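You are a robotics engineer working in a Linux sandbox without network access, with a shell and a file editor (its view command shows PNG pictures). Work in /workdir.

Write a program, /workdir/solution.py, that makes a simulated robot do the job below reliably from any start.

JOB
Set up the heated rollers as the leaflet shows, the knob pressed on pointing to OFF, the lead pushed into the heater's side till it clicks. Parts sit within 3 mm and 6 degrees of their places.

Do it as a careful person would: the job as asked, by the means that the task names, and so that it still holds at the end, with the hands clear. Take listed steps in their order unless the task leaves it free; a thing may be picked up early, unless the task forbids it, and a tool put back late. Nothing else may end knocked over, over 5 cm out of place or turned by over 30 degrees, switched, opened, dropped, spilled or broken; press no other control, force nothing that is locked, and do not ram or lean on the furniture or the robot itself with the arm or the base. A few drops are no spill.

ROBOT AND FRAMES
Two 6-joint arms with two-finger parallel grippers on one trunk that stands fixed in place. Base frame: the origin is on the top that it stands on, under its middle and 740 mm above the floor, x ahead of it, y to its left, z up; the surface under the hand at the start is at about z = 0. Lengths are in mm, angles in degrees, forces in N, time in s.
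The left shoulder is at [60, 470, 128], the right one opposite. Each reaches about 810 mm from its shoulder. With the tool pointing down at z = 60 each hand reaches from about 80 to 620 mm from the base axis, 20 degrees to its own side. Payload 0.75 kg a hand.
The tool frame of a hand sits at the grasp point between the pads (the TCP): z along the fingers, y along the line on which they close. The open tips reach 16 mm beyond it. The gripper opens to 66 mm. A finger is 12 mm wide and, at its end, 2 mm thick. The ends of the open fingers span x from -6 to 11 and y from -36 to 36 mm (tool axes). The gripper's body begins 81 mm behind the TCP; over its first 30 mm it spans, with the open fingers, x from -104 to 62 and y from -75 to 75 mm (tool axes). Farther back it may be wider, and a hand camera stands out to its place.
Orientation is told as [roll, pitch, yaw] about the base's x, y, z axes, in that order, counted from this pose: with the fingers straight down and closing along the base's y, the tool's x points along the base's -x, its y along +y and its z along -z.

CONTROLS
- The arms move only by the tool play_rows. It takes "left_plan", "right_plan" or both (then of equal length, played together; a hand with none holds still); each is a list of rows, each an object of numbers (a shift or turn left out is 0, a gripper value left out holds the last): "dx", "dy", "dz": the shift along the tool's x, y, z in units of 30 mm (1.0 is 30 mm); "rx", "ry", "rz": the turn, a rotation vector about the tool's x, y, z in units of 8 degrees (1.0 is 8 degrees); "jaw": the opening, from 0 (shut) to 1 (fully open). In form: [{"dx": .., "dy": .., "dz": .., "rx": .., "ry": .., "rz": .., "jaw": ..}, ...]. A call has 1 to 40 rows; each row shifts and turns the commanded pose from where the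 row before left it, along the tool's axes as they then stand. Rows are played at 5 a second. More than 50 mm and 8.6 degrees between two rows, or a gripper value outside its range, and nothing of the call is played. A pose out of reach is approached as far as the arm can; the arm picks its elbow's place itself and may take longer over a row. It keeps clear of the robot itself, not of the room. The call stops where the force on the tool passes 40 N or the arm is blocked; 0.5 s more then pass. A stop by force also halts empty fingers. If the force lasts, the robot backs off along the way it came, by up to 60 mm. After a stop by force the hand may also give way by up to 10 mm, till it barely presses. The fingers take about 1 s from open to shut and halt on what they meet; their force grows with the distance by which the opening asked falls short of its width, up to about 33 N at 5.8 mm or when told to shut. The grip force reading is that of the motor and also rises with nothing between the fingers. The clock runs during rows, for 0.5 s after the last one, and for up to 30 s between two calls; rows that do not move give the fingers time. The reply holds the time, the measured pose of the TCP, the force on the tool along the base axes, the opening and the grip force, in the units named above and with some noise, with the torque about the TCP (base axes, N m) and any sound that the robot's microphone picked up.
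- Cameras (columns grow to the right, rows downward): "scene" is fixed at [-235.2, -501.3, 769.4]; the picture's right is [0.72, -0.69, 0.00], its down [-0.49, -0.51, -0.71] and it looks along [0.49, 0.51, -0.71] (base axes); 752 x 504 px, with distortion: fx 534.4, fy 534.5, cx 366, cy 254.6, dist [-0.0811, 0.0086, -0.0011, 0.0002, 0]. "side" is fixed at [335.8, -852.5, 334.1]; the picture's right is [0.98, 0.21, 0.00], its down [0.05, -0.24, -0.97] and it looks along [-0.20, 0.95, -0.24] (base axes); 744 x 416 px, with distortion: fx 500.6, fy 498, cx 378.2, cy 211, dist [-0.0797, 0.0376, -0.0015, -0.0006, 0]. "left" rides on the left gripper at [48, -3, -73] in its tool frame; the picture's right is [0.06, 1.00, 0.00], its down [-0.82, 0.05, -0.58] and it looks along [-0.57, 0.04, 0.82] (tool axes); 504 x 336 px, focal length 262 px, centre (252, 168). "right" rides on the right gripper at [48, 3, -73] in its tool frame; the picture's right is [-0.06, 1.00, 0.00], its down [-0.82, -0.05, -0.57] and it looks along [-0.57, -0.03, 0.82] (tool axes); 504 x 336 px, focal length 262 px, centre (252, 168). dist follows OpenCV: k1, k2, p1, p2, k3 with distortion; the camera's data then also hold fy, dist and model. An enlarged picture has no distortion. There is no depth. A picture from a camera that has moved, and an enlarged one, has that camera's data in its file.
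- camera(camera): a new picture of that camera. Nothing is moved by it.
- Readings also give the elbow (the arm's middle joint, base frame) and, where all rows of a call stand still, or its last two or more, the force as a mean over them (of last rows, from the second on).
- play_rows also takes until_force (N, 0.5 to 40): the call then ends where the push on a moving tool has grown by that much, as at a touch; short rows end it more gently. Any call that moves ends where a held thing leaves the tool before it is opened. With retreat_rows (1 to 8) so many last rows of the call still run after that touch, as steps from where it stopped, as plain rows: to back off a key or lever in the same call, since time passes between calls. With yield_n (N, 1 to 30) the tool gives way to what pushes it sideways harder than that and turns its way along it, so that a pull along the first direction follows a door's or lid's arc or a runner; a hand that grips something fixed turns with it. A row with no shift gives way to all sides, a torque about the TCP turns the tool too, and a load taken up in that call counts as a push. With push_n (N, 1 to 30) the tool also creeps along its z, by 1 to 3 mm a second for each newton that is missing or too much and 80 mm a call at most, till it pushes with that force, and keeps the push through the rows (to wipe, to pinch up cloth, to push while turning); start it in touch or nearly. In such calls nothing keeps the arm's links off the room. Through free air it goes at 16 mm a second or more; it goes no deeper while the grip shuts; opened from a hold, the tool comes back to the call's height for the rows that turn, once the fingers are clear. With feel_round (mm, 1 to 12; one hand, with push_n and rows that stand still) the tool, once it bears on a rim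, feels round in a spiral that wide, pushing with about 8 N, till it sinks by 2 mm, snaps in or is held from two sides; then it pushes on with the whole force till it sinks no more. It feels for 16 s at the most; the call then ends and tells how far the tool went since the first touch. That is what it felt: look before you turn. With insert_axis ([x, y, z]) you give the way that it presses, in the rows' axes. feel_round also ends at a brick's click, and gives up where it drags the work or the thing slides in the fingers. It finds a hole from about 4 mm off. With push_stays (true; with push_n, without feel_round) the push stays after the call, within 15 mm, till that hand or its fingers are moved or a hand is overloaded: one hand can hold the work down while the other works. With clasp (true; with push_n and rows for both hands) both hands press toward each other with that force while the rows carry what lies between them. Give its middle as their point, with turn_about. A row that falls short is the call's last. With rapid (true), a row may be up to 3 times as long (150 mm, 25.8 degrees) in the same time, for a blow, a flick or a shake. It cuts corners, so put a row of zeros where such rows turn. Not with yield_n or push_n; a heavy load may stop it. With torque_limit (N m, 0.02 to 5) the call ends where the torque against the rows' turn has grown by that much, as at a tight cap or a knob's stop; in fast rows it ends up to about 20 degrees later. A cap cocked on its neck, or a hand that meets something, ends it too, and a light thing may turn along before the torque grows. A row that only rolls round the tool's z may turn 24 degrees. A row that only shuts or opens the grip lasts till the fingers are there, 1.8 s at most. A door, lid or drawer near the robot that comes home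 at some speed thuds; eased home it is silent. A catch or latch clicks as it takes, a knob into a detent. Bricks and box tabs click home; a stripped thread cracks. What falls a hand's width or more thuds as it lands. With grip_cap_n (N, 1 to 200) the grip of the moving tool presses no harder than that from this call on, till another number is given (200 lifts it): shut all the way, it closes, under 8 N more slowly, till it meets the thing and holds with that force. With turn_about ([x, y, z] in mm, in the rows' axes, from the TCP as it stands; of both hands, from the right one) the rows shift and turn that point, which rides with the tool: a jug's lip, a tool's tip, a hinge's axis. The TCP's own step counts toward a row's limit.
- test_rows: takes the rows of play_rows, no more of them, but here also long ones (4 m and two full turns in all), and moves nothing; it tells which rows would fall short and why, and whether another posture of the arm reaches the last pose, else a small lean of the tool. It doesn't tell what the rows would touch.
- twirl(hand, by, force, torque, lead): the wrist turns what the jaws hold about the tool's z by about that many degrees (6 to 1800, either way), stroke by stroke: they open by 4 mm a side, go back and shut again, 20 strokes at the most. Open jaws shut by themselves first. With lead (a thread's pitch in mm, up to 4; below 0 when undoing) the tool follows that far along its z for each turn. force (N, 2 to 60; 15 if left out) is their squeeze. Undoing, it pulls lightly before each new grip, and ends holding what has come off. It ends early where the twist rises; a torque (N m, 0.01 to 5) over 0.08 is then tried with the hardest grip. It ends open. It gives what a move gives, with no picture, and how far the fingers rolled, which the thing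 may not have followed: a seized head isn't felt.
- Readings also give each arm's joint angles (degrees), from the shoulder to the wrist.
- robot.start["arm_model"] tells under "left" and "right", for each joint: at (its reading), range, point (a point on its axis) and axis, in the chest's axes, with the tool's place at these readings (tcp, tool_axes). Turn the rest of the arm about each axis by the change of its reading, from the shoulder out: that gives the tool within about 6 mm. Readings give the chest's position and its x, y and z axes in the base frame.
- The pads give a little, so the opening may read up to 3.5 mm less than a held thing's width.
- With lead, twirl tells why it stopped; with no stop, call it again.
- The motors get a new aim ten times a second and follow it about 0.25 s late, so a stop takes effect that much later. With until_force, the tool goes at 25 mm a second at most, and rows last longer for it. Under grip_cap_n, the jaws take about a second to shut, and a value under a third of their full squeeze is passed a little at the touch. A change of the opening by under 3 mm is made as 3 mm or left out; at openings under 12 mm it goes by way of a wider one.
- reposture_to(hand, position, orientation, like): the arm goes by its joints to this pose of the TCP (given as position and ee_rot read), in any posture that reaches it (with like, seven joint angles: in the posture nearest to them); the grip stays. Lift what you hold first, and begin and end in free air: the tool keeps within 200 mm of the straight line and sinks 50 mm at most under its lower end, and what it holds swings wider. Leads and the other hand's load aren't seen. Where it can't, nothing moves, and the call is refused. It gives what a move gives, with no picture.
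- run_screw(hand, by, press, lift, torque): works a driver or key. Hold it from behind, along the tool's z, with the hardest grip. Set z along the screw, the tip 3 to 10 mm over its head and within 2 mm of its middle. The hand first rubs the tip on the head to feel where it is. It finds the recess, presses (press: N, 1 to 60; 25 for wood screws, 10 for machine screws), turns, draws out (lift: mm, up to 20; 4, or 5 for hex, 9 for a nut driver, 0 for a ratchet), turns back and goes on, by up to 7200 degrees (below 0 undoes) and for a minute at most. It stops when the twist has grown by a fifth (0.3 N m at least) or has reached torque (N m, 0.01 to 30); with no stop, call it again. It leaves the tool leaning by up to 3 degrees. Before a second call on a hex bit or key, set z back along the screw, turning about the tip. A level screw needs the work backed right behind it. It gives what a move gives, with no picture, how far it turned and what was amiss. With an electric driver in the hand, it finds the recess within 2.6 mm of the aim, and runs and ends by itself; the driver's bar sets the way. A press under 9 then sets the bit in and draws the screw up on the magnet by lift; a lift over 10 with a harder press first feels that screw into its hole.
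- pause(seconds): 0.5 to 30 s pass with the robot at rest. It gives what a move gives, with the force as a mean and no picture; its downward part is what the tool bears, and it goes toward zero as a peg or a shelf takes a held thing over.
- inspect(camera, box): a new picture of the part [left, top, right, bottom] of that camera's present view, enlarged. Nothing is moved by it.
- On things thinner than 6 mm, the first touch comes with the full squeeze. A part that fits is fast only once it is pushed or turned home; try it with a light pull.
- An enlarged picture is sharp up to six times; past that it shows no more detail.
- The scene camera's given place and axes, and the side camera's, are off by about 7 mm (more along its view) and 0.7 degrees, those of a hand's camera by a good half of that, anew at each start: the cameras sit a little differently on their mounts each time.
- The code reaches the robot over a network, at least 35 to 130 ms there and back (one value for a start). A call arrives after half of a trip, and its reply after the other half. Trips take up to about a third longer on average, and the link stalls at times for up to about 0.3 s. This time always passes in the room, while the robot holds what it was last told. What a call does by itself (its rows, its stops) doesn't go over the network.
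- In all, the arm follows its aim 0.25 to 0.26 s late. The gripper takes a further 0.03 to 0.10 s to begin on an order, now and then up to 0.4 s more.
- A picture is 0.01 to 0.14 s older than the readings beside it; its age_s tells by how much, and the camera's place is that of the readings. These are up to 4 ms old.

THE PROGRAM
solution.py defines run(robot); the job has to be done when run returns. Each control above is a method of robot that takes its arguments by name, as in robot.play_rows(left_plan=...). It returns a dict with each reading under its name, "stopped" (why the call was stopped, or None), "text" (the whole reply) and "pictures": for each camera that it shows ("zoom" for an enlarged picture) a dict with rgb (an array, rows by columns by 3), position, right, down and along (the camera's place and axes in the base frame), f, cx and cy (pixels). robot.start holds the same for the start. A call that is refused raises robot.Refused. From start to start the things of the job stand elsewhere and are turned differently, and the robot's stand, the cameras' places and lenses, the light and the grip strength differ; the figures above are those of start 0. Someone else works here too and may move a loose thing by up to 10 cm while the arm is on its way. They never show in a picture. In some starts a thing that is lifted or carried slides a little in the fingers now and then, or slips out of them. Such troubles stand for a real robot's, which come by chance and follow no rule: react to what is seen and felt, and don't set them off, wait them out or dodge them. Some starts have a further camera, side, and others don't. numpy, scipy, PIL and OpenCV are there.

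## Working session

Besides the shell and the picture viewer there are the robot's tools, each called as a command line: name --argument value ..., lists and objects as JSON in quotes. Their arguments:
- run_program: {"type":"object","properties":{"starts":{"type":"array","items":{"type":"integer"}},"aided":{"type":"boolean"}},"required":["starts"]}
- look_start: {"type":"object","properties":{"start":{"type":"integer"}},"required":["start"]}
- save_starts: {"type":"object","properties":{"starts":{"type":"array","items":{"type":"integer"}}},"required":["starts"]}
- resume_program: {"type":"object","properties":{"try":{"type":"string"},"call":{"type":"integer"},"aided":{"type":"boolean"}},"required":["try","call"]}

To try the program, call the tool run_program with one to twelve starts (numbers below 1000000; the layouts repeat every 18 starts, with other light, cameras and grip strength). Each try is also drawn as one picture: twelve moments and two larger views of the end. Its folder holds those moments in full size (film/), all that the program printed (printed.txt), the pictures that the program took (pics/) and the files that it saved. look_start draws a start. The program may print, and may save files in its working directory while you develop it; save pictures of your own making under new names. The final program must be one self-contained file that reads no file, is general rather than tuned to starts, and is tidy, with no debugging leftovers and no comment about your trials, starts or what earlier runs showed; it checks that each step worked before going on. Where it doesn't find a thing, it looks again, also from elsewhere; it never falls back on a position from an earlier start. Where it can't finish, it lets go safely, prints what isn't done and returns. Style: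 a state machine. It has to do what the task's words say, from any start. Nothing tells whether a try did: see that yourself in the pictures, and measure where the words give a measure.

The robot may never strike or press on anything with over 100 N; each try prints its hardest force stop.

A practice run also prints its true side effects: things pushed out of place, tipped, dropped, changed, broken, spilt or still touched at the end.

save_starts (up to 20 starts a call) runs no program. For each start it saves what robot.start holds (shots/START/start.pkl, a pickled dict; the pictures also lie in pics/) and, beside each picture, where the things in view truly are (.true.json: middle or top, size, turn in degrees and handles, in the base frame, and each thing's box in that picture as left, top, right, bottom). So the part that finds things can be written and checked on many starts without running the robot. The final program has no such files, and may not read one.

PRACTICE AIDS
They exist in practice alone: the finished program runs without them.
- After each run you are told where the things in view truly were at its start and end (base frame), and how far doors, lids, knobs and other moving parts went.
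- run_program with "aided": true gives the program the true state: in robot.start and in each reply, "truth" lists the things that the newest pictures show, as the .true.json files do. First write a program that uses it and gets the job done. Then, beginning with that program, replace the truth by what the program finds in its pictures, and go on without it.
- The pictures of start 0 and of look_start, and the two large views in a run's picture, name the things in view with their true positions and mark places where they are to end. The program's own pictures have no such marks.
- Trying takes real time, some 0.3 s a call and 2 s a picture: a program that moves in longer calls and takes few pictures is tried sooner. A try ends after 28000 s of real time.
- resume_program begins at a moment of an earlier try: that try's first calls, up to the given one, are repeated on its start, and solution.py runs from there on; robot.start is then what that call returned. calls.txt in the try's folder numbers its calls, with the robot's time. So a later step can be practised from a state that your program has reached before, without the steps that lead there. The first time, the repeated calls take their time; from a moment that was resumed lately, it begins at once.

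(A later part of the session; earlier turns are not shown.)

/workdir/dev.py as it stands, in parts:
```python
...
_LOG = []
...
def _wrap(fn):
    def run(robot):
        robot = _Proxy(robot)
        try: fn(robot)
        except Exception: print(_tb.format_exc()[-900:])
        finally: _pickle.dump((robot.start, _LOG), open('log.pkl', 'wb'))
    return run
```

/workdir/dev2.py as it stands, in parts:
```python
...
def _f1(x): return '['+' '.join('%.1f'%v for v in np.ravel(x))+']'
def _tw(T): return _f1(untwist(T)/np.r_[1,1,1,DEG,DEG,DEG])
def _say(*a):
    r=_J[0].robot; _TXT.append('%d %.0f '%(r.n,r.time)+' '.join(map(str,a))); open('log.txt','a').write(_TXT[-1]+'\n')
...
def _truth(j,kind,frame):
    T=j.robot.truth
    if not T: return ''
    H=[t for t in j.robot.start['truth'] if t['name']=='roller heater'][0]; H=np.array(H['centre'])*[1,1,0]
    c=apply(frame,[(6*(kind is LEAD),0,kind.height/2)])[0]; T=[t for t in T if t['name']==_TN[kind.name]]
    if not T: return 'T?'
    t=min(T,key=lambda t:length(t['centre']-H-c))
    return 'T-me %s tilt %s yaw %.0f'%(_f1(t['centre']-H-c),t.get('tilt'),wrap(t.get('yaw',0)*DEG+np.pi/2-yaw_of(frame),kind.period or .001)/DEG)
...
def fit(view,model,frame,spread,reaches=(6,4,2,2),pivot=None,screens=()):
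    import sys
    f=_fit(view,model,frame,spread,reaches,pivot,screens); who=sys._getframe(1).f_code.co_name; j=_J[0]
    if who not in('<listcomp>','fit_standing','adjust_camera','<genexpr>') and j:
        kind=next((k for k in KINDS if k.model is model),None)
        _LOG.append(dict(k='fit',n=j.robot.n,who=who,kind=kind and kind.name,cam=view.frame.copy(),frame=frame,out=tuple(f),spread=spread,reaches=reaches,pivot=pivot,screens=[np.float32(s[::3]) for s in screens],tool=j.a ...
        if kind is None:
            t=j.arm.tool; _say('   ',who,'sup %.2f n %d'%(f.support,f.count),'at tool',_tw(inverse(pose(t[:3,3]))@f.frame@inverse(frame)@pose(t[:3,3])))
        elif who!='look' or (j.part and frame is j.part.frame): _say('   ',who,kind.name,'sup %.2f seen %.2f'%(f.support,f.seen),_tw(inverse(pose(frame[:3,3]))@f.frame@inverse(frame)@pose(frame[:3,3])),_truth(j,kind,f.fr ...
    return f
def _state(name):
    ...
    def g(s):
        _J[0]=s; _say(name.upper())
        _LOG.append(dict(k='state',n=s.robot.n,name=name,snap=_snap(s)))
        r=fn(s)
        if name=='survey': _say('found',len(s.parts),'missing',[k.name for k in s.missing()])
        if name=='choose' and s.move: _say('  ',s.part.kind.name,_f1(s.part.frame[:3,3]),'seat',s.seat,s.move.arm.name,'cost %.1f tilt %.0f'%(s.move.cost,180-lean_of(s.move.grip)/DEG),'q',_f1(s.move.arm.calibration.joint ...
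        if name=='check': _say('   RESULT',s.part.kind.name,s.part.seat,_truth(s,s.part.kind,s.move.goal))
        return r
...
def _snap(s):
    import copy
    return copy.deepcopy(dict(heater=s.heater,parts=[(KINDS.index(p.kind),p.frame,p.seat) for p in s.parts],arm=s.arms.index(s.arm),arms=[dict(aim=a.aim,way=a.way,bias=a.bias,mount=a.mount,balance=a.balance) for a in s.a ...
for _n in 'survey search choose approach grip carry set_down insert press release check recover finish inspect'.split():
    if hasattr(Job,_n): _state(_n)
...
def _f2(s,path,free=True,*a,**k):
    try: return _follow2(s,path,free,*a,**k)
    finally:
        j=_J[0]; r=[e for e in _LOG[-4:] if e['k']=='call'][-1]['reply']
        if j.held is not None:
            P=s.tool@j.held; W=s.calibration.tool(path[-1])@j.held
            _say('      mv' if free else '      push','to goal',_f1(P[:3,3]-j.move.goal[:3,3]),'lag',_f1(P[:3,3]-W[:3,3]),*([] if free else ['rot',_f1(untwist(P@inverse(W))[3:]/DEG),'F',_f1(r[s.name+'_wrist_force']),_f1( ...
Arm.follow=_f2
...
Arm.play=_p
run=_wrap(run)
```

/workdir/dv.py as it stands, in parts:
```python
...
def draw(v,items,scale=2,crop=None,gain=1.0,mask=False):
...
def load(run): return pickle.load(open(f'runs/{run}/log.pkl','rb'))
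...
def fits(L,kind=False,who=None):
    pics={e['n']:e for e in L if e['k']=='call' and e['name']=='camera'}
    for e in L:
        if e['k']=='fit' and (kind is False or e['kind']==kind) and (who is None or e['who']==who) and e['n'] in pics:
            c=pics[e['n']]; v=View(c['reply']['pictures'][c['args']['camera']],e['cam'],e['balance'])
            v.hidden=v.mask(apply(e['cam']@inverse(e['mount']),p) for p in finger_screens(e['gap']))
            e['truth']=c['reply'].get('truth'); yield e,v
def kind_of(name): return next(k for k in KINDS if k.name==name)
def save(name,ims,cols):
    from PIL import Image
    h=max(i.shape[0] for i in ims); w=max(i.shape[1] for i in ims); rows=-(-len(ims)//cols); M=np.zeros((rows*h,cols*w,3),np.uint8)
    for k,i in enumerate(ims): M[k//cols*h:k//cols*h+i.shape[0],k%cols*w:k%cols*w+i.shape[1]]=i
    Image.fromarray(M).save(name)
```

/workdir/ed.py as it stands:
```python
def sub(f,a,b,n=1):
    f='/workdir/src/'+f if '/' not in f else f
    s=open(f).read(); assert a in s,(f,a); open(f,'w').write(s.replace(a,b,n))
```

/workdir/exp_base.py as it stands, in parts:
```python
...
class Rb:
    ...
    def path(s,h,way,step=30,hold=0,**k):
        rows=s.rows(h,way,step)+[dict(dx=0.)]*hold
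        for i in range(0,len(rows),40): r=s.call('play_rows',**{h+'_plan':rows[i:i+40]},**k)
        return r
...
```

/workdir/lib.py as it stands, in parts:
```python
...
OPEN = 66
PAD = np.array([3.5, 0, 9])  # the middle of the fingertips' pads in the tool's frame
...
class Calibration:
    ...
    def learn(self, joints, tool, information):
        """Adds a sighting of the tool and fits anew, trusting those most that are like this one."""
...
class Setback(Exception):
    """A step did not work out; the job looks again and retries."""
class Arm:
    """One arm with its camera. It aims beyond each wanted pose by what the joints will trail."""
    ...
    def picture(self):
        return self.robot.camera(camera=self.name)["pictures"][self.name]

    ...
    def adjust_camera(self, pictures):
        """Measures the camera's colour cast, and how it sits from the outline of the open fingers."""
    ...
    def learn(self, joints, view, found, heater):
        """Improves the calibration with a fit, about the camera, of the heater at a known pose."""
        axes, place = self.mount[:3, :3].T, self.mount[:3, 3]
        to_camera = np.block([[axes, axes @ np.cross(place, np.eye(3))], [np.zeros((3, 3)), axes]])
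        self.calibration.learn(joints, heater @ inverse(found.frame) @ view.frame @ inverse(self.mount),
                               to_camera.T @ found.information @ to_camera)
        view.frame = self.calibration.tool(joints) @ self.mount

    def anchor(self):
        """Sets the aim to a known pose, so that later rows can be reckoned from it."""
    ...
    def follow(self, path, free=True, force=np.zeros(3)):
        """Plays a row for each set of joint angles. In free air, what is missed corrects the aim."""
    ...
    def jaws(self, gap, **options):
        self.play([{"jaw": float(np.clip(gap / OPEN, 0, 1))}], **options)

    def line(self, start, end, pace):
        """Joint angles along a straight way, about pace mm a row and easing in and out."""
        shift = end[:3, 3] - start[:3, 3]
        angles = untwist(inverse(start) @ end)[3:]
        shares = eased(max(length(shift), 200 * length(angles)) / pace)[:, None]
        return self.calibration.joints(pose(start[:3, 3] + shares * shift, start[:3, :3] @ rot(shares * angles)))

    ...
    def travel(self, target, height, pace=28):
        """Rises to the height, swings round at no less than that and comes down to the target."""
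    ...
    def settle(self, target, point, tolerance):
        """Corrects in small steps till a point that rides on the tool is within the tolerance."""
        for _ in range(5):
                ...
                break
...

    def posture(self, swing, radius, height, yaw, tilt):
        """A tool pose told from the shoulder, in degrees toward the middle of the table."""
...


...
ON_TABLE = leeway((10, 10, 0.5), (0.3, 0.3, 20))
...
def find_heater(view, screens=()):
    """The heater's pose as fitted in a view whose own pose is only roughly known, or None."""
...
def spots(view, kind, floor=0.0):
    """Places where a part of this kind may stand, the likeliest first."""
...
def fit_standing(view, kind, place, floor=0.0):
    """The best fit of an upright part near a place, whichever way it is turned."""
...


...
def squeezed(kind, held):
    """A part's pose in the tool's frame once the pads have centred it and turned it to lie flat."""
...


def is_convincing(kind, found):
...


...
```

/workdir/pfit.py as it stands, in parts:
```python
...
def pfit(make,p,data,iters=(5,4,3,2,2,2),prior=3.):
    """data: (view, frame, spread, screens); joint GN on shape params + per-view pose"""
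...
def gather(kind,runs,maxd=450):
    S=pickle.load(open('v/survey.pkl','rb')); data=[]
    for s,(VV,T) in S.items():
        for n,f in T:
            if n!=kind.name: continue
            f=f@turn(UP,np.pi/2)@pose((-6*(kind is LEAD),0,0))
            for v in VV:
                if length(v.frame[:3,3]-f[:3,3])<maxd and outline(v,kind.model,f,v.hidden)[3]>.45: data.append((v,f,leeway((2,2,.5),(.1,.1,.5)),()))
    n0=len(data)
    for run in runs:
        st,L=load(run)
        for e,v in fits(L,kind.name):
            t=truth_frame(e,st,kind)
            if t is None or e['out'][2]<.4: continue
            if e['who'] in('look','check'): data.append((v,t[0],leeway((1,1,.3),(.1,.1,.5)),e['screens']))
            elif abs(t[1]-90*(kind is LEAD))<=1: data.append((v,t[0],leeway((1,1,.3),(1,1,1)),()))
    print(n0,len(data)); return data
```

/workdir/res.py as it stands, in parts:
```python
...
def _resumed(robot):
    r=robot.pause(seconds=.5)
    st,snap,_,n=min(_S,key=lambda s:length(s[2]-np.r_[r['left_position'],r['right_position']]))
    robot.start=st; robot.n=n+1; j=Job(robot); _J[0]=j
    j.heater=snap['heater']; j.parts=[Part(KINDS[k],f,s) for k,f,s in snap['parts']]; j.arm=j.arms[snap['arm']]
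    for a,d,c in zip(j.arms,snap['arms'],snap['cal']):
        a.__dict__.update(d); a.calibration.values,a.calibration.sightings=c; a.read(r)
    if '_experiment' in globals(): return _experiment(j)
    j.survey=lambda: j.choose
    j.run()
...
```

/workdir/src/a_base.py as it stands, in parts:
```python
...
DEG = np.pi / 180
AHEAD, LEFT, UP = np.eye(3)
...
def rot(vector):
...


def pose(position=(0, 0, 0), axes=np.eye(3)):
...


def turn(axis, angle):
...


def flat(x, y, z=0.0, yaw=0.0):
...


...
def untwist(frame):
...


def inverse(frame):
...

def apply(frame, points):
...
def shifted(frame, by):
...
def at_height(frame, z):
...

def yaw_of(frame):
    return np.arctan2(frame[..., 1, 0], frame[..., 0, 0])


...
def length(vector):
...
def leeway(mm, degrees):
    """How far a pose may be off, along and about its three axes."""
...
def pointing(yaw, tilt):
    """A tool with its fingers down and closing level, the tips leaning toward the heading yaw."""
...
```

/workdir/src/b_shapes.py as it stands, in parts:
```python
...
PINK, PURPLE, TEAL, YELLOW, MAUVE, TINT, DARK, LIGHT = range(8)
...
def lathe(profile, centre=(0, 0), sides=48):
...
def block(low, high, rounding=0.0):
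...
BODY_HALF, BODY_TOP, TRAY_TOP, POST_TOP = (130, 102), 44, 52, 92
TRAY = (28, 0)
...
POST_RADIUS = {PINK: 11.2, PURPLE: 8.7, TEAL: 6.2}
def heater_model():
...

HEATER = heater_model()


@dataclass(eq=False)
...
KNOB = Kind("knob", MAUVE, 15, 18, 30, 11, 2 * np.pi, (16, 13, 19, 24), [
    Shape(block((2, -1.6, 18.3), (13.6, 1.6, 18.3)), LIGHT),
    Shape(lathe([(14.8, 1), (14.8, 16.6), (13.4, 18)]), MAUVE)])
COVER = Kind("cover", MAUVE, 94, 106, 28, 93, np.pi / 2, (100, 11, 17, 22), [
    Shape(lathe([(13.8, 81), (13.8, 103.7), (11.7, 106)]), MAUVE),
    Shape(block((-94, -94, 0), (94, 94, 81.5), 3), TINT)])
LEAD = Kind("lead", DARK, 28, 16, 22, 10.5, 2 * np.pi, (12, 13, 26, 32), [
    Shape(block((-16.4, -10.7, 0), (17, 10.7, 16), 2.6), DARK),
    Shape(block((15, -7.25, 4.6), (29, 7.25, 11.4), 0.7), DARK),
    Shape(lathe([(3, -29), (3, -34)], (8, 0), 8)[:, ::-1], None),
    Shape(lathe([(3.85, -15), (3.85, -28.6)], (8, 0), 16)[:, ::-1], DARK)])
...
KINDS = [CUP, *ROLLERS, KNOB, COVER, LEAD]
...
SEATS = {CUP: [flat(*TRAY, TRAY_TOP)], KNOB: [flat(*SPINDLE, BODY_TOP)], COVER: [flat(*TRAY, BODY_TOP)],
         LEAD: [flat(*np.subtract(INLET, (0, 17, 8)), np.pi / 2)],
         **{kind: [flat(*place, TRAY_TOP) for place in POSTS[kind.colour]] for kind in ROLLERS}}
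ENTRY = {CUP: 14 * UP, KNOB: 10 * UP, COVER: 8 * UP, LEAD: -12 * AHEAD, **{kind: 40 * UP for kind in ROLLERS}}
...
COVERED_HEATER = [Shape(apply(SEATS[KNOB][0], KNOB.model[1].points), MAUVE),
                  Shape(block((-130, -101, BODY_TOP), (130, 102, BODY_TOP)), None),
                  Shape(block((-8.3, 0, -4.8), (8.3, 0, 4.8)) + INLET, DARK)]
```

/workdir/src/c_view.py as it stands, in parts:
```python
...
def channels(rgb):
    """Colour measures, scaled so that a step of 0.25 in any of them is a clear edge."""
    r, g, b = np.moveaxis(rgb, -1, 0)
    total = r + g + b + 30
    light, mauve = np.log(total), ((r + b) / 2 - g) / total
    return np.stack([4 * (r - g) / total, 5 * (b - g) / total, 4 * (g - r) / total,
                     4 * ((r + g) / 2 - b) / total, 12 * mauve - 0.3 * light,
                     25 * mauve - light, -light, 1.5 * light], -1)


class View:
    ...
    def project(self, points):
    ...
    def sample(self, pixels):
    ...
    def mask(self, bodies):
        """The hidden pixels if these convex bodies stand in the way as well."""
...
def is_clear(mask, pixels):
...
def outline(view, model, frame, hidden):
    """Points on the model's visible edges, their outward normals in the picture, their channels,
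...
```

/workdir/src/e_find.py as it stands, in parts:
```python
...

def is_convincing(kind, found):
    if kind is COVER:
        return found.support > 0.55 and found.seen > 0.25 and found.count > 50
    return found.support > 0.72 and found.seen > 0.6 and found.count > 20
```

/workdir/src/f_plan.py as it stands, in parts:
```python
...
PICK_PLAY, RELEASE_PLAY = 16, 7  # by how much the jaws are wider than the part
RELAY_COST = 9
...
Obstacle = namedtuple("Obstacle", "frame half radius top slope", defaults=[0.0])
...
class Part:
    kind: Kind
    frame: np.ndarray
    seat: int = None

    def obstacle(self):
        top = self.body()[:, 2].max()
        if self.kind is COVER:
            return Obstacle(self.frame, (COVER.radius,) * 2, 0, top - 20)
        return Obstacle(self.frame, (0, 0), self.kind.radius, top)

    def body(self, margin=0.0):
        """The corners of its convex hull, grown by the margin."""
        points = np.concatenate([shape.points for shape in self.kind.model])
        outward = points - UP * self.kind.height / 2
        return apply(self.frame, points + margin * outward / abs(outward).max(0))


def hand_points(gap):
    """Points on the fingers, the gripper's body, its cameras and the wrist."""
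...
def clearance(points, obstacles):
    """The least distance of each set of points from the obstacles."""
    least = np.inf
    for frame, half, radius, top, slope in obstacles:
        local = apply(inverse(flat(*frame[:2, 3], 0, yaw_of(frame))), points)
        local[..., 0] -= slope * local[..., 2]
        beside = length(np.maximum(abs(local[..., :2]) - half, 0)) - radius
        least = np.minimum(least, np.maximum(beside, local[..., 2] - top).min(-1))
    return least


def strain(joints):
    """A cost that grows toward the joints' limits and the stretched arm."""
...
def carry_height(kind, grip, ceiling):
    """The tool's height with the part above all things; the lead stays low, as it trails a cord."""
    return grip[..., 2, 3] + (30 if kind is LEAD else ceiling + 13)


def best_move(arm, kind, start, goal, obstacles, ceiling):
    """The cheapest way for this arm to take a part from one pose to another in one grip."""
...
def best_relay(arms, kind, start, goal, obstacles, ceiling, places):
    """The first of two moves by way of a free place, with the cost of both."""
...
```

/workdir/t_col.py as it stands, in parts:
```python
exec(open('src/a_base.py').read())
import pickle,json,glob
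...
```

```bash
cd /workdir && mkdir -p old && mv src/g_job.py old/g_job_v1.py && cat > src/g_table.py <<'E'
# ---------------------------------------------------------------- what is on the table

class Table:
    """What is known of the heater and the parts, kept up to date from the hands' pictures."""

    def __init__(self, arms):
        self.arms = arms
        self.heater = np.eye(4)
        self.leaflet_ends = [-260, 380]  # the span behind the heater that the leaflet may take
        self.parts = []
        self.overviews = []

    def loose(self, kind):
        return [part for part in self.parts if part.kind is kind and part.seat is None]

    def open_seats(self, kind):
        taken = [part.seat for part in self.parts if part.kind is kind]
        return [seat for seat in range(len(SEATS[kind])) if seat not in taken]

    def missing(self):
        return [kind for kind in KINDS if len(self.loose(kind)) < len(self.open_seats(kind))]

    def forget(self, part):
        self.parts = [other for other in self.parts if other is not part]

    def move_heater(self, frame):
        frame = standing(frame)
        for part in self.parts:
            if part.seat is not None:
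                part.frame = frame @ inverse(self.heater) @ part.frame
        self.heater = frame

    # ---- room to move in

    def base(self):
        """The robot's base frame, from where its shoulders were found."""
        left, right = (arm.calibration.values[:2] for arm in self.arms)
        middle = (self.arms[0].shoulder + self.arms[1].shoulder) / 2
        return flat(*(left + right) / 2, 0, np.arctan2(*(right - left) * (1, -1))) @ flat(*-middle[:2])

    def fixtures(self):
        """The heater, the leaning leaflet behind it, the robot's mast and its arms' feet."""
        right, left = self.leaflet_ends
        return [Obstacle(self.heater, BODY_HALF, 0, BODY_TOP - 8),
                Obstacle(self.heater @ flat(*TRAY), (90, 90), 0, TRAY_TOP),
                Obstacle(self.heater @ flat(365, (left + right) / 2), (200, (left - right) / 2), 0, 275, 0.62),
                Obstacle(self.base(), (0, 0), 48, 130),
                Obstacle(self.base() @ flat(-10, 0), (0, 0), 38, 900),
                *(Obstacle(flat(*arm.calibration.values[:2]), (0, 0), 80, 180) for arm in self.arms)]

    def obstacles(self, without):
        """All that the hand must keep off, but for one part and the posts that may take it."""
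        posts = [Obstacle(self.heater @ flat(*place), (0, 0), POST_RADIUS[colour], POST_TOP)
                 for colour in POSTS for place in POSTS[colour]]
        return self.fixtures() + posts + [part.obstacle() for part in self.parts if part is not without]

    def ceiling(self):
        """The height of the tallest thing that is not in a hand."""
        return max([COVER.height] + [part.body()[:, 2].max() for part in self.parts if part.held is None])

    def free_places(self, part):
        """A few bare places on the table between the arms, the roomiest first."""
        grid = np.stack(np.meshgrid(np.arange(120, 400, 15), np.arange(-130, 131, 15), 0), -1).reshape(-1, 3)
        places = apply(self.base(), grid)
        room = clearance(places[:, None] - 99 * UP, self.obstacles(part)) - part.kind.radius
        patches = places[:, None] + lathe([(r, 0) for r in (7, 15, 24)], sides=40)
        bare = np.zeros(len(places), bool)
        for view in self.overviews:
            pixels = view.project(patches)
            light = channels(view.sample(pixels))[..., LIGHT]
            bare |= (is_clear(view.hidden, pixels).all(1) & (np.ptp(light, axis=1) < 0.4)
                     & (length(places - view.frame[:3, 3]) < 500))
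        reach = np.max([length(places - arm.calibration.values[:3]) for arm in self.arms], 0)
        merit = np.where(bare & (room > 15), np.minimum(room, 50) - np.maximum(reach - 560, 0) / 3, -np.inf)
        chosen = []
        while len(chosen) < 4 and np.isfinite(merit.max()):
            chosen.append(places[np.argmax(merit), :2])
            merit[length(places[:, :2] - chosen[-1]) < 50] = -np.inf
        return chosen

    # ---- learning from views

    def screens(self, view, target=None):
        """The bodies that may hide the target, a part or else the heater, in this view."""
        if target is None:
            return [part.body(1.2) for part in self.parts
                    if not (part.kind is COVER and part.held is not None or part.kind is KNOB and part.seat == 0)]
        eye = view.frame[:2, 3]
        return [part.body(1.2) for part in self.parts if part.kind is not COVER
                and length(part.frame[:2, 3] - eye) < length(target.frame[:2, 3] - eye)]

    def sight_heater(self, arm, view):
        """Corrects the arm's calibration and the view's pose, or the heater's if that has moved."""
        model, screens = HEATER if self.open_seats(COVER) else COVERED_HEATER, self.screens(view)
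        found = fit(view, model, self.heater, leeway(4, 0.8), (8, 5, 3, 2, 2), view.frame, screens)
        if found.support > 0.6 and found.count > 30:
            arm.learn(arm.joints, view, found, self.heater)
            if found.support > 0.8 and found.seen > 0.25 and length((view.frame - self.heater)[:3, 3]) < 380:
                slid = fit(view, model, self.heater, leeway((0.5, 0.5, 0), (0, 0, 0.15)), (5, 3, 2), None, screens)
                if length(untwist(inverse(self.heater) @ slid.frame) * (1, 1, 0, 0, 0, 100)) > 1.2:
                    self.move_heater(slid.frame)
        elif found.support < 0.4 and found.seen > 0.3:
            moved = find_heater(view, screens)
            if moved:
                self.move_heater(moved.frame)

    def sight_parts(self, view):
        """Follows the loose parts nearby and drops those that are gone; returns those it saw."""
        confirmed = []
        for part in [part for part in self.parts if part.seat is None]:
            if length((part.frame - view.frame)[:3, 3]) < 400:
                screens = self.screens(view, part) + [apply(self.heater, BODY)] * (part.frame[2, 3] < 1)
                found = fit(view, part.kind.model, part.frame, ON_TABLE, (10, 6, 3, 2, 2), None, screens)
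                if found.support > 0.52 and found.seen > (0.25 if part.kind is COVER else 0.5):
                    part.frame = standing(found.frame, part.frame[2, 3])
                    confirmed.append(part)
                elif found.support < 0.3 and found.seen > 0.8:
                    self.forget(part)
        self.discover([view])
        return confirmed

    def discover(self, views):
        """Adds the missing parts that these views show, the best seen ones first."""
        sightings = []
        for view in views:
            for kind in self.missing():
                for place in spots(view, kind):
                    if self.may_hold(kind, place):
                        found = fit_standing(view, kind, place)
                        if is_convincing(kind, found):
                            sightings.append((found.support ** 3 * found.count, Part(kind, standing(found.frame))))
        for _, part in sorted(sightings, key=lambda sighting: -sighting[0]):
            if part.kind in self.missing() and self.may_hold(part.kind, part.frame[:2, 3]):
                self.parts.append(part)
                self.narrow_leaflet(part)

    def may_hold(self, kind, place):
        """Whether a place is in front of the robot, off the heater and off known parts of the kind."""
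        x, y, _ = apply(inverse(self.base()), [(*place, 0)])[0]
        taken = self.fixtures()[:1] + [part.obstacle() for part in self.parts if part.kind is kind]
        return -60 < x < 660 and abs(y) < 560 and clearance(np.array([(*place, -99)]), taken) > 8

    def narrow_leaflet(self, part):
        """The leaflet cannot be where a part stands."""
        x, y, _ = (inverse(self.heater) @ part.frame)[:3, 3]
        if x + part.kind.radius > 175 and abs(y) > 150:
            end = np.sign(y) * (abs(y) - part.kind.radius - 20)
            self.leaflet_ends[int(y > 0)] = min(end, self.leaflet_ends[int(y > 0)], key=abs)


E
cat > src/h_job.py <<'E'
# ---------------------------------------------------------------- the job

# Postures as swing, radius, height, yaw and tilt; see Arm.posture.
PARKED = (5, 240, 260, 0, 0)
SURVEY = [(15, 220, 300, 0, -15), (25, 360, 300, 45, -15), (45, 290, 300, 45, -15), (65, 290, 300, 90, -15),
          (85, 220, 300, 0, -15), (55, 360, 300, -45, -15), (60, 400, 260, 0, 10)]
MAX_STEPS, MAX_SETBACKS, TRIES_PER_GRIP = 300, 16, 4


class Job:
    """The state machine. Each state is a method that returns the next one, or None at the end.

    survey -> choose -> approach -> grip -> carry -> align -> slide, wiggle or press -> release
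    -> check -> choose ... -> finish. A part that no single grip can take to its seat goes by
    way of set_down. A part that is not where it was leads to search, a Setback to recover.
    """

    def __init__(self, robot):
        self.robot = robot
        self.arms = [Arm(robot, "left"), Arm(robot, "right")]
        self.arm = self.arms[1]
        self.table = Table(self.arms)
        self.part = self.move = self.origin = None  # the part at hand, its move and its last stand
        self.seat = None  # the number of the seat that it goes to; None for a place on the table
        self.steps = self.setbacks = self.tries = 0

    def run(self):
        state = self.survey
        while state and self.steps < MAX_STEPS + 20:
            self.steps += 1
            try:
                state = state()
            except (Setback, self.robot.Refused) as setback:
                print(f"Setback: {setback}")
                self.setbacks += 1
                state = self.recover
        undone = [kind.name for kind in KINDS for _ in self.table.open_seats(kind)]
        print("Not done: " + ", ".join(undone) if undone else "All parts are in their places.")

    # ---- helpers

    @property
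    def giving_up(self):
        return self.steps > MAX_STEPS or self.setbacks > MAX_SETBACKS

    @property
    def goal(self):
        return self.table.heater @ self.move.goal

    @property
    def depth(self):
        return length(ENTRY[self.part.kind])

    @property
    def way_out(self):
        return UP if self.seat is None else self.goal[:3, :3] @ ENTRY[self.part.kind] / self.depth

    def at(self, distance, aside=(0, 0, 0)):
        """The tool's pose with the held part that far out of its goal."""
        return shifted(self.goal, distance * self.way_out + aside) @ inverse(self.part.held)

    def aside(self, radius, angle):
        """A shift across the way into the goal."""
        return rot(self.way_out * angle) @ self.table.heater[:3, 0] * radius

    def offset(self):
        """How far the held part is out of its goal, and how far beside the way into it."""
        offset = (self.arm.tool @ self.part.held - self.goal)[:3, 3]
        return offset @ self.way_out, length(np.cross(offset, self.way_out))

    def distance(self):
        return self.offset()[0]

    def go(self, target):
        """Takes the empty hand to a pose, over the top of everything."""
        self.arm.travel(target, self.table.ceiling() + 35)

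    def use(self, arm):
        if arm is not self.arm:
            self.go(self.arm.posture(*PARKED))
            self.arm = arm

    def lookouts(self):
        """Poses from which the arm in use sees the table; they change with every setback."""
        swing, yaw = (0, 7, -7)[self.setbacks % 3], (0, 25, -25, -50)[self.setbacks % 4]
        return [self.arm.posture(*np.add(posture, (swing, 0, 0, yaw, 0))) for posture in SURVEY]

    def heater_lookouts(self):
        """Three differently turned poses from which the camera looks at the tray."""
        calibration, table = self.arm.calibration, self.table
        tray = apply(table.heater, [(*TRAY, TRAY_TOP)])[0]
        heading = np.arctan2(*(tray - calibration.values[:3])[1::-1])
        tilts = np.arange(0, 50, 5) * DEG
        for roll, distance in ((-65, 170), (65, 170), (0, 140)):
            tools = pose(tray) @ pointing(heading, tilts) @ turn(UP, roll * DEG) @ pose((25, 0, -distance))
            tools = at_height(tools, np.maximum(tools[:, 2, 3], table.ceiling() + 60))
            cost = strain(calibration.joints(tools)) + 3 * tilts
            cost[clearance(apply(tools, hand_points(OPEN)), table.fixtures()[:3]) < 35] = np.inf
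            if np.isfinite(cost.min()):
                yield tools[np.argmin(cost)]

    def vantage(self, over):
        """A pose near this one from which the camera sees much of the heater past the held part."""
        arm, table, best = self.arm, self.table, (-np.inf, over)
        for ahead in range(-120, 61, 20):
            tool = shifted(over, ahead * np.cross(over[:3, 1], UP))
            joints = arm.calibration.joints(tool)
            if clearance(apply(tool, hand_points(arm.gap)), table.fixtures()) > 10:
                view = arm.view(self.robot.start["pictures"][arm.name], joints)
                self.part.frame = tool @ self.part.held
                count = len(outline(view, HEATER, table.heater, view.mask(table.screens(view)))[0])
                merit = min(count, 300) - abs(ahead) - 20 * strain(joints)
                best = max(best, (merit, tool), key=lambda option: option[0])
        return best[1]

    def look(self):
        """Takes a picture with the empty hand; returns the loose parts that it confirms."""
        view = self.arm.view()
        self.table.sight_heater(self.arm, view)
        return self.table.sight_parts(view)

    def look_at_held(self):
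        """Measures the part in the fingers, and the heater beyond it."""
        arm, part = self.arm, self.part
        if not self.is_holding():
            raise Setback(f"the {part.kind.name} is not in the fingers")
        view, tool = arm.view(), arm.tool
        found = fit_held(view, part.kind, tool, part.held)
        if found.support > 0.4:
            part.held = inverse(tool) @ found.frame
        part.frame = tool @ part.held
        self.table.sight_heater(arm, view)

    def is_holding(self):
        return self.part and self.part.held is not None and self.arm.gap > self.part.kind.width - 8

    def best_way(self, part, seat):
        """The cheapest move of a part to a seat, or to a place from where it can get there."""
        table = self.table
        goal = table.heater @ SEATS[part.kind][seat]
        obstacles = [obstacle for obstacle in table.obstacles(part)
                     if obstacle.top != POST_TOP or length((obstacle.frame - goal)[:2, 3]) > 1]
        way = part.kind, part.frame, goal, obstacles, table.ceiling()
        move = min((best_move(arm, *way) for arm in self.arms), key=cost_of)
        if move.cost > RELAY_COST:
            move = min(move, best_relay(self.arms, *way, table.free_places(part)), key=cost_of)
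        return move

    # ---- states

    def survey(self):
        """Each arm looks over the table and is calibrated on the heater."""
        def sight_heater(picture, joints):
            view = arm.view(picture, joints)
            found = find_heater(view)
            if found:
                arm.learn(joints, view, found, self.table.heater)

        def visit(tool):
            self.go(tool)
            return arm.picture(), arm.joints

        for arm in self.arms:
            arm.anchor()
        for arm in [arm for arm in self.arms if not arm.calibration.sightings]:
            self.use(arm)
            shots = [visit(tool) for tool in self.lookouts()]
            arm.adjust_camera([picture for picture, _ in shots])
            for shot in shots[::-1]:
                sight_heater(*shot)
            if not arm.calibration.sightings:
                raise Setback(f"the {arm.name} camera did not find the heater")
            for tool in self.heater_lookouts():
                shots.append(visit(tool))
                sight_heater(*shots[-1])
            self.table.overviews += [arm.view(*shot) for shot in shots]
        self.table.discover(self.table.overviews)
        return self.search

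    def search(self):
        """Looks over the table again for any parts whose places are not known."""
        for arm in sorted(self.arms, key=lambda arm: arm is not self.arm):
            if self.table.missing() and not self.giving_up:
                self.use(arm)
                for tool in self.lookouts()[::-1]:
                    if self.table.missing():
                        self.go(tool)
                        self.look()
        return self.choose

    def choose(self):
        """Picks the next part in the leaflet's order, with its seat, arm and grip."""
        table = self.table
        kind = next((kind for kind in KINDS if table.open_seats(kind)), None)
        if kind is None or self.giving_up:
            return self.finish
        parts, seats = table.loose(kind), table.open_seats(kind)
        if not parts:
            raise Setback(f"no {kind.name} was found")
        moves = {(part, seat): self.best_way(part, seat) for part in parts for seat in seats}
        order = min(permutations(seats, len(parts)),
                    key=lambda order: sum(min(moves[pair].cost, 99) for pair in zip(parts, order)))
        pairs = [pair for pair in zip(parts, order) if np.isfinite(moves[pair].cost)]
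        if not pairs:
            raise Setback(f"no grip reaches the {kind.name}")
        self.part, seat = min(pairs, key=lambda pair: (pair[0] is not self.part, -moves[pair].arm.side * pair[1]))
        move = moves[self.part, seat]
        self.move = move._replace(goal=inverse(table.heater) @ move.goal)
        self.seat = seat if move.goal[2, 3] > 1 else None
        return self.approach

    def approach(self):
        """Comes up to the part along the fingers, measuring it from afar and from close by."""
        self.use(self.move.arm)
        arm, part, planned = self.arm, self.part, self.part.frame
        grasp = planned @ self.move.grip
        near = part.kind.height - part.kind.grip_height + 28
        far = max((self.table.ceiling() + 35 - grasp[2, 3]) / -grasp[2, 2], near + 50)
        self.go(grasp @ pose(-far * UP))
        arm.anchor()
        for back in (far, near):
            if back == near:
                arm.move(part.frame @ self.move.grip @ pose(-near * UP))
            if part not in self.look():
                self.table.forget(part)
                self.look()
                return self.search
            if not part.kind.period:
                part.frame = pose(part.frame[:3, 3], planned[:3, :3])
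            if length(untwist(inverse(planned) @ part.frame) * (1, 1, 1, 0, 0, 50)) > 10:
                return self.choose
        return self.grip

    def grip(self):
        """Closes the fingers on the part and lifts it."""
        arm, part = self.arm, self.part
        grasp = part.frame @ self.move.grip
        arm.jaws(part.kind.width + PICK_PLAY)
        arm.move(grasp @ pose(-6 * UP), 10)
        arm.settle(grasp, PAD, 1.6)
        tool = arm.tool
        arm.jaws(part.kind.width + 3)
        arm.jaws(0)
        if abs(arm.gap + 1.5 - part.kind.width) > 4.5:
            raise Setback(f"the fingers closed to {arm.gap} mm at the {part.kind.name}")
        part.held = squeezed(part.kind, inverse(tool) @ part.frame)
        self.origin, self.tries = part.frame, 0
        if self.seat is not None and self.offset()[1] < 8:
            return self.align
        arm.move(shifted(grasp, 12 * UP), 5)
        self.look_at_held()
        return self.carry

    def carry(self):
        """Brings the part over its goal, or the lead in front of it, and looks at both."""
        arm, kind = self.arm, self.part.kind
        height = carry_height(kind, inverse(self.part.held), self.table.ceiling())
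        over = at_height(self.at(0), height)
        if self.seat is None:
            arm.travel(over, height)
            return self.set_down
        if kind is LEAD:
            over = self.at(50)
        arm.travel(over if kind in (COVER, LEAD) else self.vantage(over), height)
        self.look_at_held()
        if kind is not LEAD:
            arm.travel(at_height(self.at(0), height), height)
        return self.align

    def set_down(self):
        """Stands the part on the table, for the other hand or another grip."""
        self.arm.move(self.at(14))
        self.look_at_held()
        self.arm.move(self.at(4), 4)
        self.arm.move(self.at(-1.5), 2, free=False)
        return self.release

    def align(self):
        """Lines the part up just outside its seat; on later tries a little to one side."""
        arm, kind = self.arm, self.part.kind
        arm.move(self.at(self.depth + 16), 10)
        self.look_at_held()
        aside = self.aside(1.5 * (self.tries > 1), 2.4 * self.setbacks)
        arm.move(self.at(self.depth + 7, aside), 3)
        arm.settle(self.at(self.depth + 3.5, aside), self.part.held[:3, 3], 0.9 + 2 * abs(self.way_out))
        if kind is COVER:
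            return self.wiggle
        dip = 5 if kind in (KNOB, LEAD) else 10
        arm.heard = ""
        arm.move(self.at(self.depth - dip, aside), 2.5, free=False)
        return self.press if kind in (KNOB, LEAD) else self.slide

    def slide(self):
        """Lowers the cup into its ring, or a roller down its post."""
        if self.distance() < self.depth - 5.5:
            self.arm.move(self.at(-1), 6, free=False)
        if self.distance() > 3:
            raise Setback(f"the {self.part.kind.name} does not go down into its place")
        return self.release

    def wiggle(self):
        """Rests the cover lightly on the tray and circles it till it sinks round the tray."""
        self.arm.move(self.at(2.5), 2.5, free=False)
        for step in range(13):
            aside = self.aside((2.5 + step / 4) * (step > 0), (step + 0.5) * np.pi / 2)
            self.arm.move(self.at(max(self.distance() - 4, -2), aside), 2, free=False)
            if self.distance() < 1.6:
                break
        self.arm.move(self.at(-2), 2, free=False)
        self.look_at_held()
        if self.distance() > 2.4:
            raise Setback("the cover does not sink round the tray")
        return self.release

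    def press(self):
        """Pushes the knob or the lead harder and harder till it clicks home."""
        arm = self.arm
        for force in range(5, 36, 5):
            arm.follow(arm.line(arm.tool, self.at(max(self.distance() - 3, -1)), 1), False, -force * self.way_out)
            if ("click" in arm.heard or "snap" in arm.heard) and self.distance() < 4:
                return self.release
            if force >= 10 and self.distance() > self.depth - 2.5:
                break
        raise Setback(f"the {self.part.kind.name} does not click home")

    def release(self):
        """Lets go and draws the fingers back along themselves."""
        arm, part = self.arm, self.part
        part.frame = arm.tool @ part.held
        arm.follow([arm.joints], False)
        arm.jaws(part.kind.width + RELEASE_PLAY)
        part.held = None
        arm.move(arm.tool @ pose(-75 * UP), 12)
        arm.jaws(OPEN)
        return self.check

    def check(self):
        """Measures the part where it was left."""
        part, table, view = self.part, self.table, self.arm.view()
        table.sight_heater(self.arm, view)
        if self.seat is not None:
            screens = table.screens(view, part) + [apply(table.heater, BODY)] * (part.kind is LEAD)
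            if not is_seated(view, part.kind, self.goal, screens):
                raise Setback(f"the {part.kind.name} is not seen in its place")
            part.frame, part.seat = self.goal, self.seat
        else:
            part.frame = self.goal
        return self.choose

    def recover(self):
        """Backs off, and goes on with the part if it is still held, or else looks for it."""
        arm, part = self.arm, self.part
        arm.follow([arm.joints], False)
        if self.is_holding():
            distance, beside = self.offset()
            if beside < 10 and distance < self.depth + 12:
                arm.move(shifted(arm.tool, (self.depth + 12 - distance) * self.way_out), 4, free=False)
            arm.anchor()
            self.tries += 1
            if self.tries >= TRIES_PER_GRIP or self.giving_up:
                self.seat, self.move = None, self.move._replace(goal=inverse(self.table.heater) @ self.origin)
            return self.carry
        if part and part.held is not None:
            part.held = None
            self.table.forget(part)
        if arm.gap < OPEN - 3:
            arm.jaws(part.kind.width + PICK_PLAY)
            arm.move(arm.tool @ pose(-75 * UP), 12)
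            arm.jaws(OPEN)
        arm.anchor()
        if self.giving_up:
            return self.finish
        if not all(arm.calibration.sightings for arm in self.arms):
            return self.survey
        self.look()
        return self.search

    def finish(self):
        """Takes the hand clear."""
        self.go(self.arm.posture(*PARKED))


def run(robot):
    Job(robot).run()
E
python - <<'E'
from ed import sub
sub('a_base.py','def yaw_of','''def standing(frame, z=0.0):
    return flat(*frame[:2, 3], z, yaw_of(frame))


def yaw_of''')
sub('b_shapes.py','HEATER = heater_model()\n','HEATER = heater_model()\nBODY = block((-130, -102, 0), (130, 102, BODY_TOP))\n')
sub('f_plan.py','    seat: int = None\n','    seat: int = None\n    held: np.ndarray = None  # its pose in the tool\'s frame while it is gripped\n')
sub('f_plan.py','inverse(flat(*frame[:2, 3], 0, yaw_of(frame)))','inverse(standing(frame))')
sub('f_plan.py','(30 if kind is LEAD','(BODY_TOP + 12 if kind is LEAD')
sub('./dev2.py',"elif who!='look' or","elif who!='sight_parts' or")
sub('./dev2.py',"if name=='survey': _say('found',len(s.parts),'missing',[k.name for k in s.missing()])","if name=='survey': _say('found',len(s.table.parts),'missing',[k.name for k in s.table.missing()])")
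sub('./dev2.py',"s.move.goal@s.move.grip","s.goal@s.move.grip")
sub('./dev2.py',"_truth(s,s.part.kind,s.move.goal)","_truth(s,s.part.kind,s.goal)")
sub('./dev2.py',"heater=s.heater,parts=[(KINDS.index(p.kind),p.frame,p.seat) for p in s.parts]","heater=s.table.heater,parts=[(KINDS.index(p.kind),p.frame,p.seat) for p in s.table.parts]")
sub('./dev2.py',"set_down insert press","set_down align slide wiggle review press")
sub('./dev2.py',"""        r=fn(s)
""","""        try: r=fn(s)
        except Exception as e: _say('   SETBACK',repr(e)); raise
""")
sub('./dev2.py',"""        if j.held is not None:
            P=s.tool@j.held; W=s.calibration.tool(path[-1])@j.held""","""        if j.part and j.part.held is not None:
            P=s.tool@j.part.held; W=s.calibration.tool(path[-1])@j.part.held""")
sub('./dev2.py',"j.move.goal[:3,3]","j.goal[:3,3]")
sub('./dev2.py',"run=_wrap(run)","""_fh=fit_held
def fit_held(view,kind,tool,held):
    f=_fh(view,kind,tool,held); d=untwist(inverse(tool@held)@f.frame)
    if length(f.frame[:3,3]-[e for e in _LOG[-3:] if e['k']=='fit'][-1]['out'][0][:3,3])>1e-6: _say('    SLID sup %.2f'%f.support,_tw(inverse(tool@held)@f.frame),_truth(_J[0],kind,f.frame))
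    return f
_mh=Table.move_heater
def _m(s,frame): _mh(s,frame); _say('    HEATER MOVED',_tw(s.heater))
Table.move_heater=_m
_fg=Table.forget
def _g(s,part): _fg(s,part); _say('    FORGET',part.kind.name,_f1(part.frame[:3,3]))
Table.forget=_g
_nl=Table.narrow_leaflet
def _nn(s,part): _nl(s,part); _say('    FOUND',part.kind.name,_f1(part.frame[:3,3]))
Table.narrow_leaflet=_nn
run=_wrap(run)""")
sub('./res.py',"j.heater=snap['heater']; j.parts=","j.table.heater=snap['heater']; j.table.parts=")
sub('./pfit.py',"in('look','check')","in('look','check','sight_parts','is_seated')")
E
grep -h "    check " runs/01[01]*/log.txt | cut -c1-150
```

```text
76 150     check pin cup sup 0.96 seen 1.00 [-1.3 0.4 1.1 0.9 1.0 -2.3] T-me [0.9 -1.0 -1.1] tilt 0 yaw -0
108 191     check large roller sup 0.66 seen 1.00 [-4.2 1.3 4.6 0.6 2.1 0.9] T-me [3.0 -1.0 -4.6] tilt 0 yaw -0
140 231     check large roller sup 0.58 seen 0.97 [-4.2 1.8 4.4 0.1 2.1 -1.3] T-me [4.1 -1.7 -4.4] tilt 0 yaw 0
172 275     check large roller sup 0.64 seen 0.97 [0.9 1.5 -0.4 0.5 -0.4 3.5] T-me [-0.7 -1.2 0.4] tilt 0 yaw -0
204 323     check medium roller sup 0.72 seen 1.00 [-5.7 4.7 6.0 0.2 0.4 -1.6] T-me [5.5 -4.6 -6.0] tilt 0 yaw 0
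247 378     check medium roller sup 0.84 seen 0.94 [-0.0 0.9 1.6 0.5 -0.8 3.2] T-me [0.4 0.3 -1.6] tilt 0 yaw -0
281 427     check small roller sup 0.72 seen 1.00 [-3.5 2.1 3.7 1.0 2.1 -0.8] T-me [2.4 -1.5 -3.7] tilt 0 yaw 0
312 472     check small roller sup 0.59 seen 1.00 [-1.5 -5.1 4.8 -1.3 -0.9 -0.1] T-me [2.0 4.4 -4.8] tilt 0 yaw 0
345 513     check small roller sup 0.56 seen 0.99 [-2.6 -4.0 5.4 -0.6 0.6 -1.4] T-me [2.3 3.6 -5.4] tilt 0 yaw -0
383 565     check knob sup 0.82 seen 1.00 [1.7 -0.6 -2.1 -0.1 -0.1 1.2] T-me [-1.7 0.5 2.1] tilt 0 yaw 1
75 143     check pin cup sup 0.88 seen 1.00 [0.7 0.8 -0.0 0.2 0.0 -0.2] T-me [0.3 0.3 0.0] tilt 0 yaw -0
108 192     check large roller sup 0.56 seen 1.00 [-3.7 2.9 4.3 1.7 1.5 -0.9] T-me [2.9 -2.0 -4.3] tilt 0 yaw 0
136 229     check large roller sup 0.61 seen 1.00 [-3.6 -3.1 3.7 -1.2 1.5 3.8] T-me [2.8 2.4 -3.7] tilt 0 yaw 0
167 266     check large roller sup 0.59 seen 1.00 [-2.1 -3.1 2.0 -2.0 1.0 2.6] T-me [0.6 2.1 -2.0] tilt 0 yaw 0
194 302     check medium roller sup 0.85 seen 1.00 [0.6 0.4 0.1 -0.1 0.0 0.2] T-me [-0.6 0.6 -0.1] tilt 0 yaw -0
224 341     check medium roller sup 0.76 seen 1.00 [-3.3 -0.4 2.6 -0.1 2.3 -4.4] T-me [2.1 0.4 -2.6] tilt 0 yaw -0
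251 374     check small roller sup 0.67 seen 1.00 [-0.5 -4.2 3.2 -2.6 0.2 3.2] T-me [0.5 2.8 -3.1] tilt 0 yaw -0
300 430     check small roller sup 0.81 seen 1.00 [-1.5 -3.6 3.5 -1.7 0.7 0.0] T-me [1.1 2.6 -3.5] tilt 0 yaw -0
331 466     check small roller sup 0.83 seen 1.00 [-0.2 -2.9 1.7 -2.8 0.2 3.2] T-me [0.2 1.4 -1.7] tilt 0 yaw -0
370 524     check knob sup 0.77 seen 1.00 [-0.5 -0.5 -0.9 -0.0 -0.2 0.4] T-me [0.5 0.5 0.9] tilt 0 yaw 1
74 138     check pin cup sup 0.94 seen 1.00 [-0.0 -1.3 0.8 -1.0 0.5 -0.6] T-me [0.8 0.8 -0.8] tilt 0 yaw -0
105 174     check large roller sup 0.58 seen 1.00 [-2.2 -4.6 4.5 -2.3 1.2 1.1] T-me [1.6 3.4 -4.5] tilt 0 yaw -0
132 208     check large roller sup 0.66 seen 1.00 [-3.9 -2.1 4.2 -1.4 2.3 1.7] T-me [2.6 2.3 -4.1] tilt 0 yaw -0
166 245     check large roller sup 0.62 seen 1.00 [-1.7 -3.2 2.5 -2.8 1.4 1.5] T-me [1.0 1.6 -2.4] tilt 0 yaw -0
194 279     check medium roller sup 0.66 seen 1.00 [-3.1 -3.1 3.0 -1.8 1.6 6.9] T-me [2.3 2.0 -2.9] tilt 0 yaw 0
223 316     check medium roller sup 0.79 seen 1.00 [-3.3 -0.8 2.3 -0.8 2.2 1.3] T-me [2.2 0.4 -2.2] tilt 0 yaw -0
268 368     check small roller sup 0.68 seen 1.00 [1.4 -3.3 2.0 -2.5 -1.2 1.2] T-me [-0.7 1.9 -1.9] tilt 0 yaw -0
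301 407     check small roller sup 0.77 seen 1.00 [-3.0 -2.4 4.0 -1.6 1.7 -2.9] T-me [2.1 1.5 -3.9] tilt 0 yaw -0
328 438     check small roller sup 0.82 seen 1.00 [0.3 -3.0 1.5 -2.6 -0.4 -0.0] T-me [-0.1 1.6 -1.5] tilt 0 yaw 0
3698 6523     check knob sup 0.05 seen 1.00 [-2.2 -4.0 -0.7 0.1 -0.0 -2.1] T-me [-3.8 -17.0 0.7] tilt 0 yaw 3
423 580     check cover sup 0.78 seen 0.61 [0.6 0.1 0.6 -0.3 -0.2 0.6] T-me [-0.4 -0.4 -0.6] tilt 0 yaw 0
482 648     check lead sup 0.51 seen 1.00 [-1.3 2.1 -1.9 0.2 0.1 -0.4] T-me [0.3 -7.0 2.9] tilt 88 yaw -1
```

```bash
cd /workdir && python - <<'E'
from ed import sub
sub('c_view.py','-light, 1.5 * light], -1)','-light, 1.5 * np.log(rgb.min(-1) + 10)], -1)')
sub('e_find.py','def is_convincing','''def is_seated(view, kind, goal, screens):
    """Whether the part's uppermost shape is seen where its seat puts it."""
    found = fit(view, kind.model[:1], goal, leeway((3, 3, 0.3), (0, 0, 5)), (8, 5, 3, 2, 2), None, screens)
    miss = inverse(goal) @ found.frame
    return found.support > 0.45 and length(miss[:3, 3]) < 3.2 and (kind is not KNOB or abs(yaw_of(miss)) < 5.5 * DEG)


def is_convincing''')
E
./build.sh dev.py dev2.py; cat > u6.py <<'E'
from pfit import *
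for run in sys.argv[1:]:
    st,L=load(run)
    for e,v in fits(L,who='check'):
        k=kind_of(e['kind']); goal=e['frame']
        found = fit(v, k.model[:1], goal, leeway((3, 3, 0.3), (0, 0, 5)), (8, 5, 3, 2, 2), None, e['screens'])
        print(k.name,'%.2f'%found.support,untwist(inverse(goal)@found.frame)/[1,1,1,DEG,DEG,DEG])
st,L=load('011_start4'); ims=[]
for e,v in fits(L,None):
    if e['n']>422:
        f=fit(v,COVERED_HEATER,np.eye(4),leeway(4,.8),(8,5,3,2,2),v.frame,[s for s in e['screens'] if s[:,1].min()<-110]); t=e['tool']
        print(e['n'],'%.2f %.2f'%(f.support,f.seen),f.count,untwist(inverse(pose(t[:3,3]))@f.frame@pose(t[:3,3]))/[1,1,1,DEG,DEG,DEG])
        if e['n'] in(429,453,455,457): ims.append(draw(v,[(COVERED_HEATER,f.frame)],3,(190,150,340,320)))
save('v/a.png',ims,4)
E
python u6.py 010_start4 010_start5 010_start10 011_start4
```

```text
pin cup 1.00 [-0.54  0.51 -0.07 -0.   -0.   -0.51]
large roller 1.00 [-0.09 -0.5  -0.01  0.   -0.   -0.04]
large roller 1.00 [ 0.18 -0.24 -0.    0.    0.    0.21]
large roller 1.00 [-0.61  0.13 -0.01 -0.   -0.    0.14]
medium roller 1.00 [ 0.39  0.38  0.01  0.    0.   -0.22]
medium roller 1.00 [ 0.47 -0.03 -0.   -0.    0.   -0.03]
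small roller 1.00 [ 0.84  0.31  0.01 -0.    0.    0.09]
small roller 1.00 [ 0.13 -0.56 -0.    0.   -0.    0.19]
small roller 1.00 [ 0.1   0.68  0.01 -0.   -0.    0.1 ]
knob 1.00 [-0.44 -0.26  0.    0.    0.    0.35]
pin cup 1.00 [ 0.4  -0.31 -0.07 -0.    0.    0.36]
large roller 1.00 [ 0.72  0.58 -0.   -0.    0.    0.04]
large roller 1.00 [ 0.27  0.96  0.   -0.    0.   -0.11]
large roller 1.00 [ 0.24  0.58 -0.   -0.    0.   -0.02]
medium roller 1.00 [ 0.36  0.45 -0.   -0.    0.    0.15]
medium roller 1.00 [-0.17 -0.41  0.    0.   -0.   -0.17]
small roller 1.00 [ 0.19  0.37 -0.   -0.    0.   -0.13]
small roller 1.00 [-0.37 -0.17  0.    0.   -0.   -0.16]
small roller 1.00 [ 0.12  0.22 -0.   -0.    0.   -0.2 ]
knob 0.00 [ 0.   -0.01 -0.    0.    0.   -0.  ]
pin cup 1.00 [-0.55 -0.38 -0.07  0.    0.    0.33]
large roller 1.00 [-0.25  0.14 -0.   -0.   -0.    0.02]
large roller 1.00 [ 0.2  -0.36  0.   -0.    0.   -0.32]
large roller 1.00 [ 0.29  0.32  0.01 -0.   -0.   -0.08]
medium roller 1.00 [-0.37 -0.69  0.01 -0.   -0.    0.09]
medium roller 1.00 [ 0.22  1.48  0.02 -0.   -0.   -0.18]
small roller 1.00 [-0.07 -0.18  0.    0.   -0.   -0.05]
small roller 1.00 [ 0.57 -1.28  0.03 -0.    0.    0.12]
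small roller 1.00 [ 0.19  0.69  0.01  0.   -0.   -0.01]
knob 1.00 [ 1.27 -0.03  0.   -0.    0.    1.77]
cover 0.63 [ 0.24  1.05 -0.05 -0.   -0.    1.1 ]
lead 0.56 [ 0.51  1.12  0.02 -0.   -0.   -1.28]
423 0.90 0.91 38 [ 0.8   0.42  0.08  0.06 -0.08  0.04]
427 0.98 1.00 43 [-0.03 -0.26 -0.69 -0.08  0.02 -0.01]
429 0.96 1.00 54 [ 0.29  1.5  -1.27 -0.09  0.03  0.11]
432 0.96 0.92 47 [ 0.16  0.02 -0.07 -0.07 -0.01 -0.08]
435 0.80 1.00 44 [ 0.13  0.74 -2.52  0.02 -0.15  0.14]
438 0.98 1.00 43 [-0.52 -0.05 -1.08 -0.11  0.13 -0.02]
440 0.96 1.00 54 [ 0.26  1.71 -1.37 -0.1  -0.02  0.1 ]
448 0.97 1.00 62 [ 0.49  2.74 -1.57 -0.05  0.07  0.13]
450 0.79 0.50 31 [-0.26  0.55 -0.97 -0.07  0.19  0.  ]
453 0.83 1.00 57 [-0.18  2.62 -1.02 -0.11  0.04  0.03]
455 0.82 0.92 60 [ 0.2   2.59 -1.63  0.01  0.07  0.11]
457 0.90 0.86 70 [ 0.78  2.52 -2.2   0.67  0.04  0.25]
459 0.64 0.48 27 [-0.22  1.36 -1.09 -0.13  0.23  0.  ]
477 0.91 0.45 42 [-0.3   1.08 -0.56 -0.04  0.03  0.02]
482 0.93 0.67 42 [-0.18  1.77 -0.55  0.1  -0.01  0.02]
```

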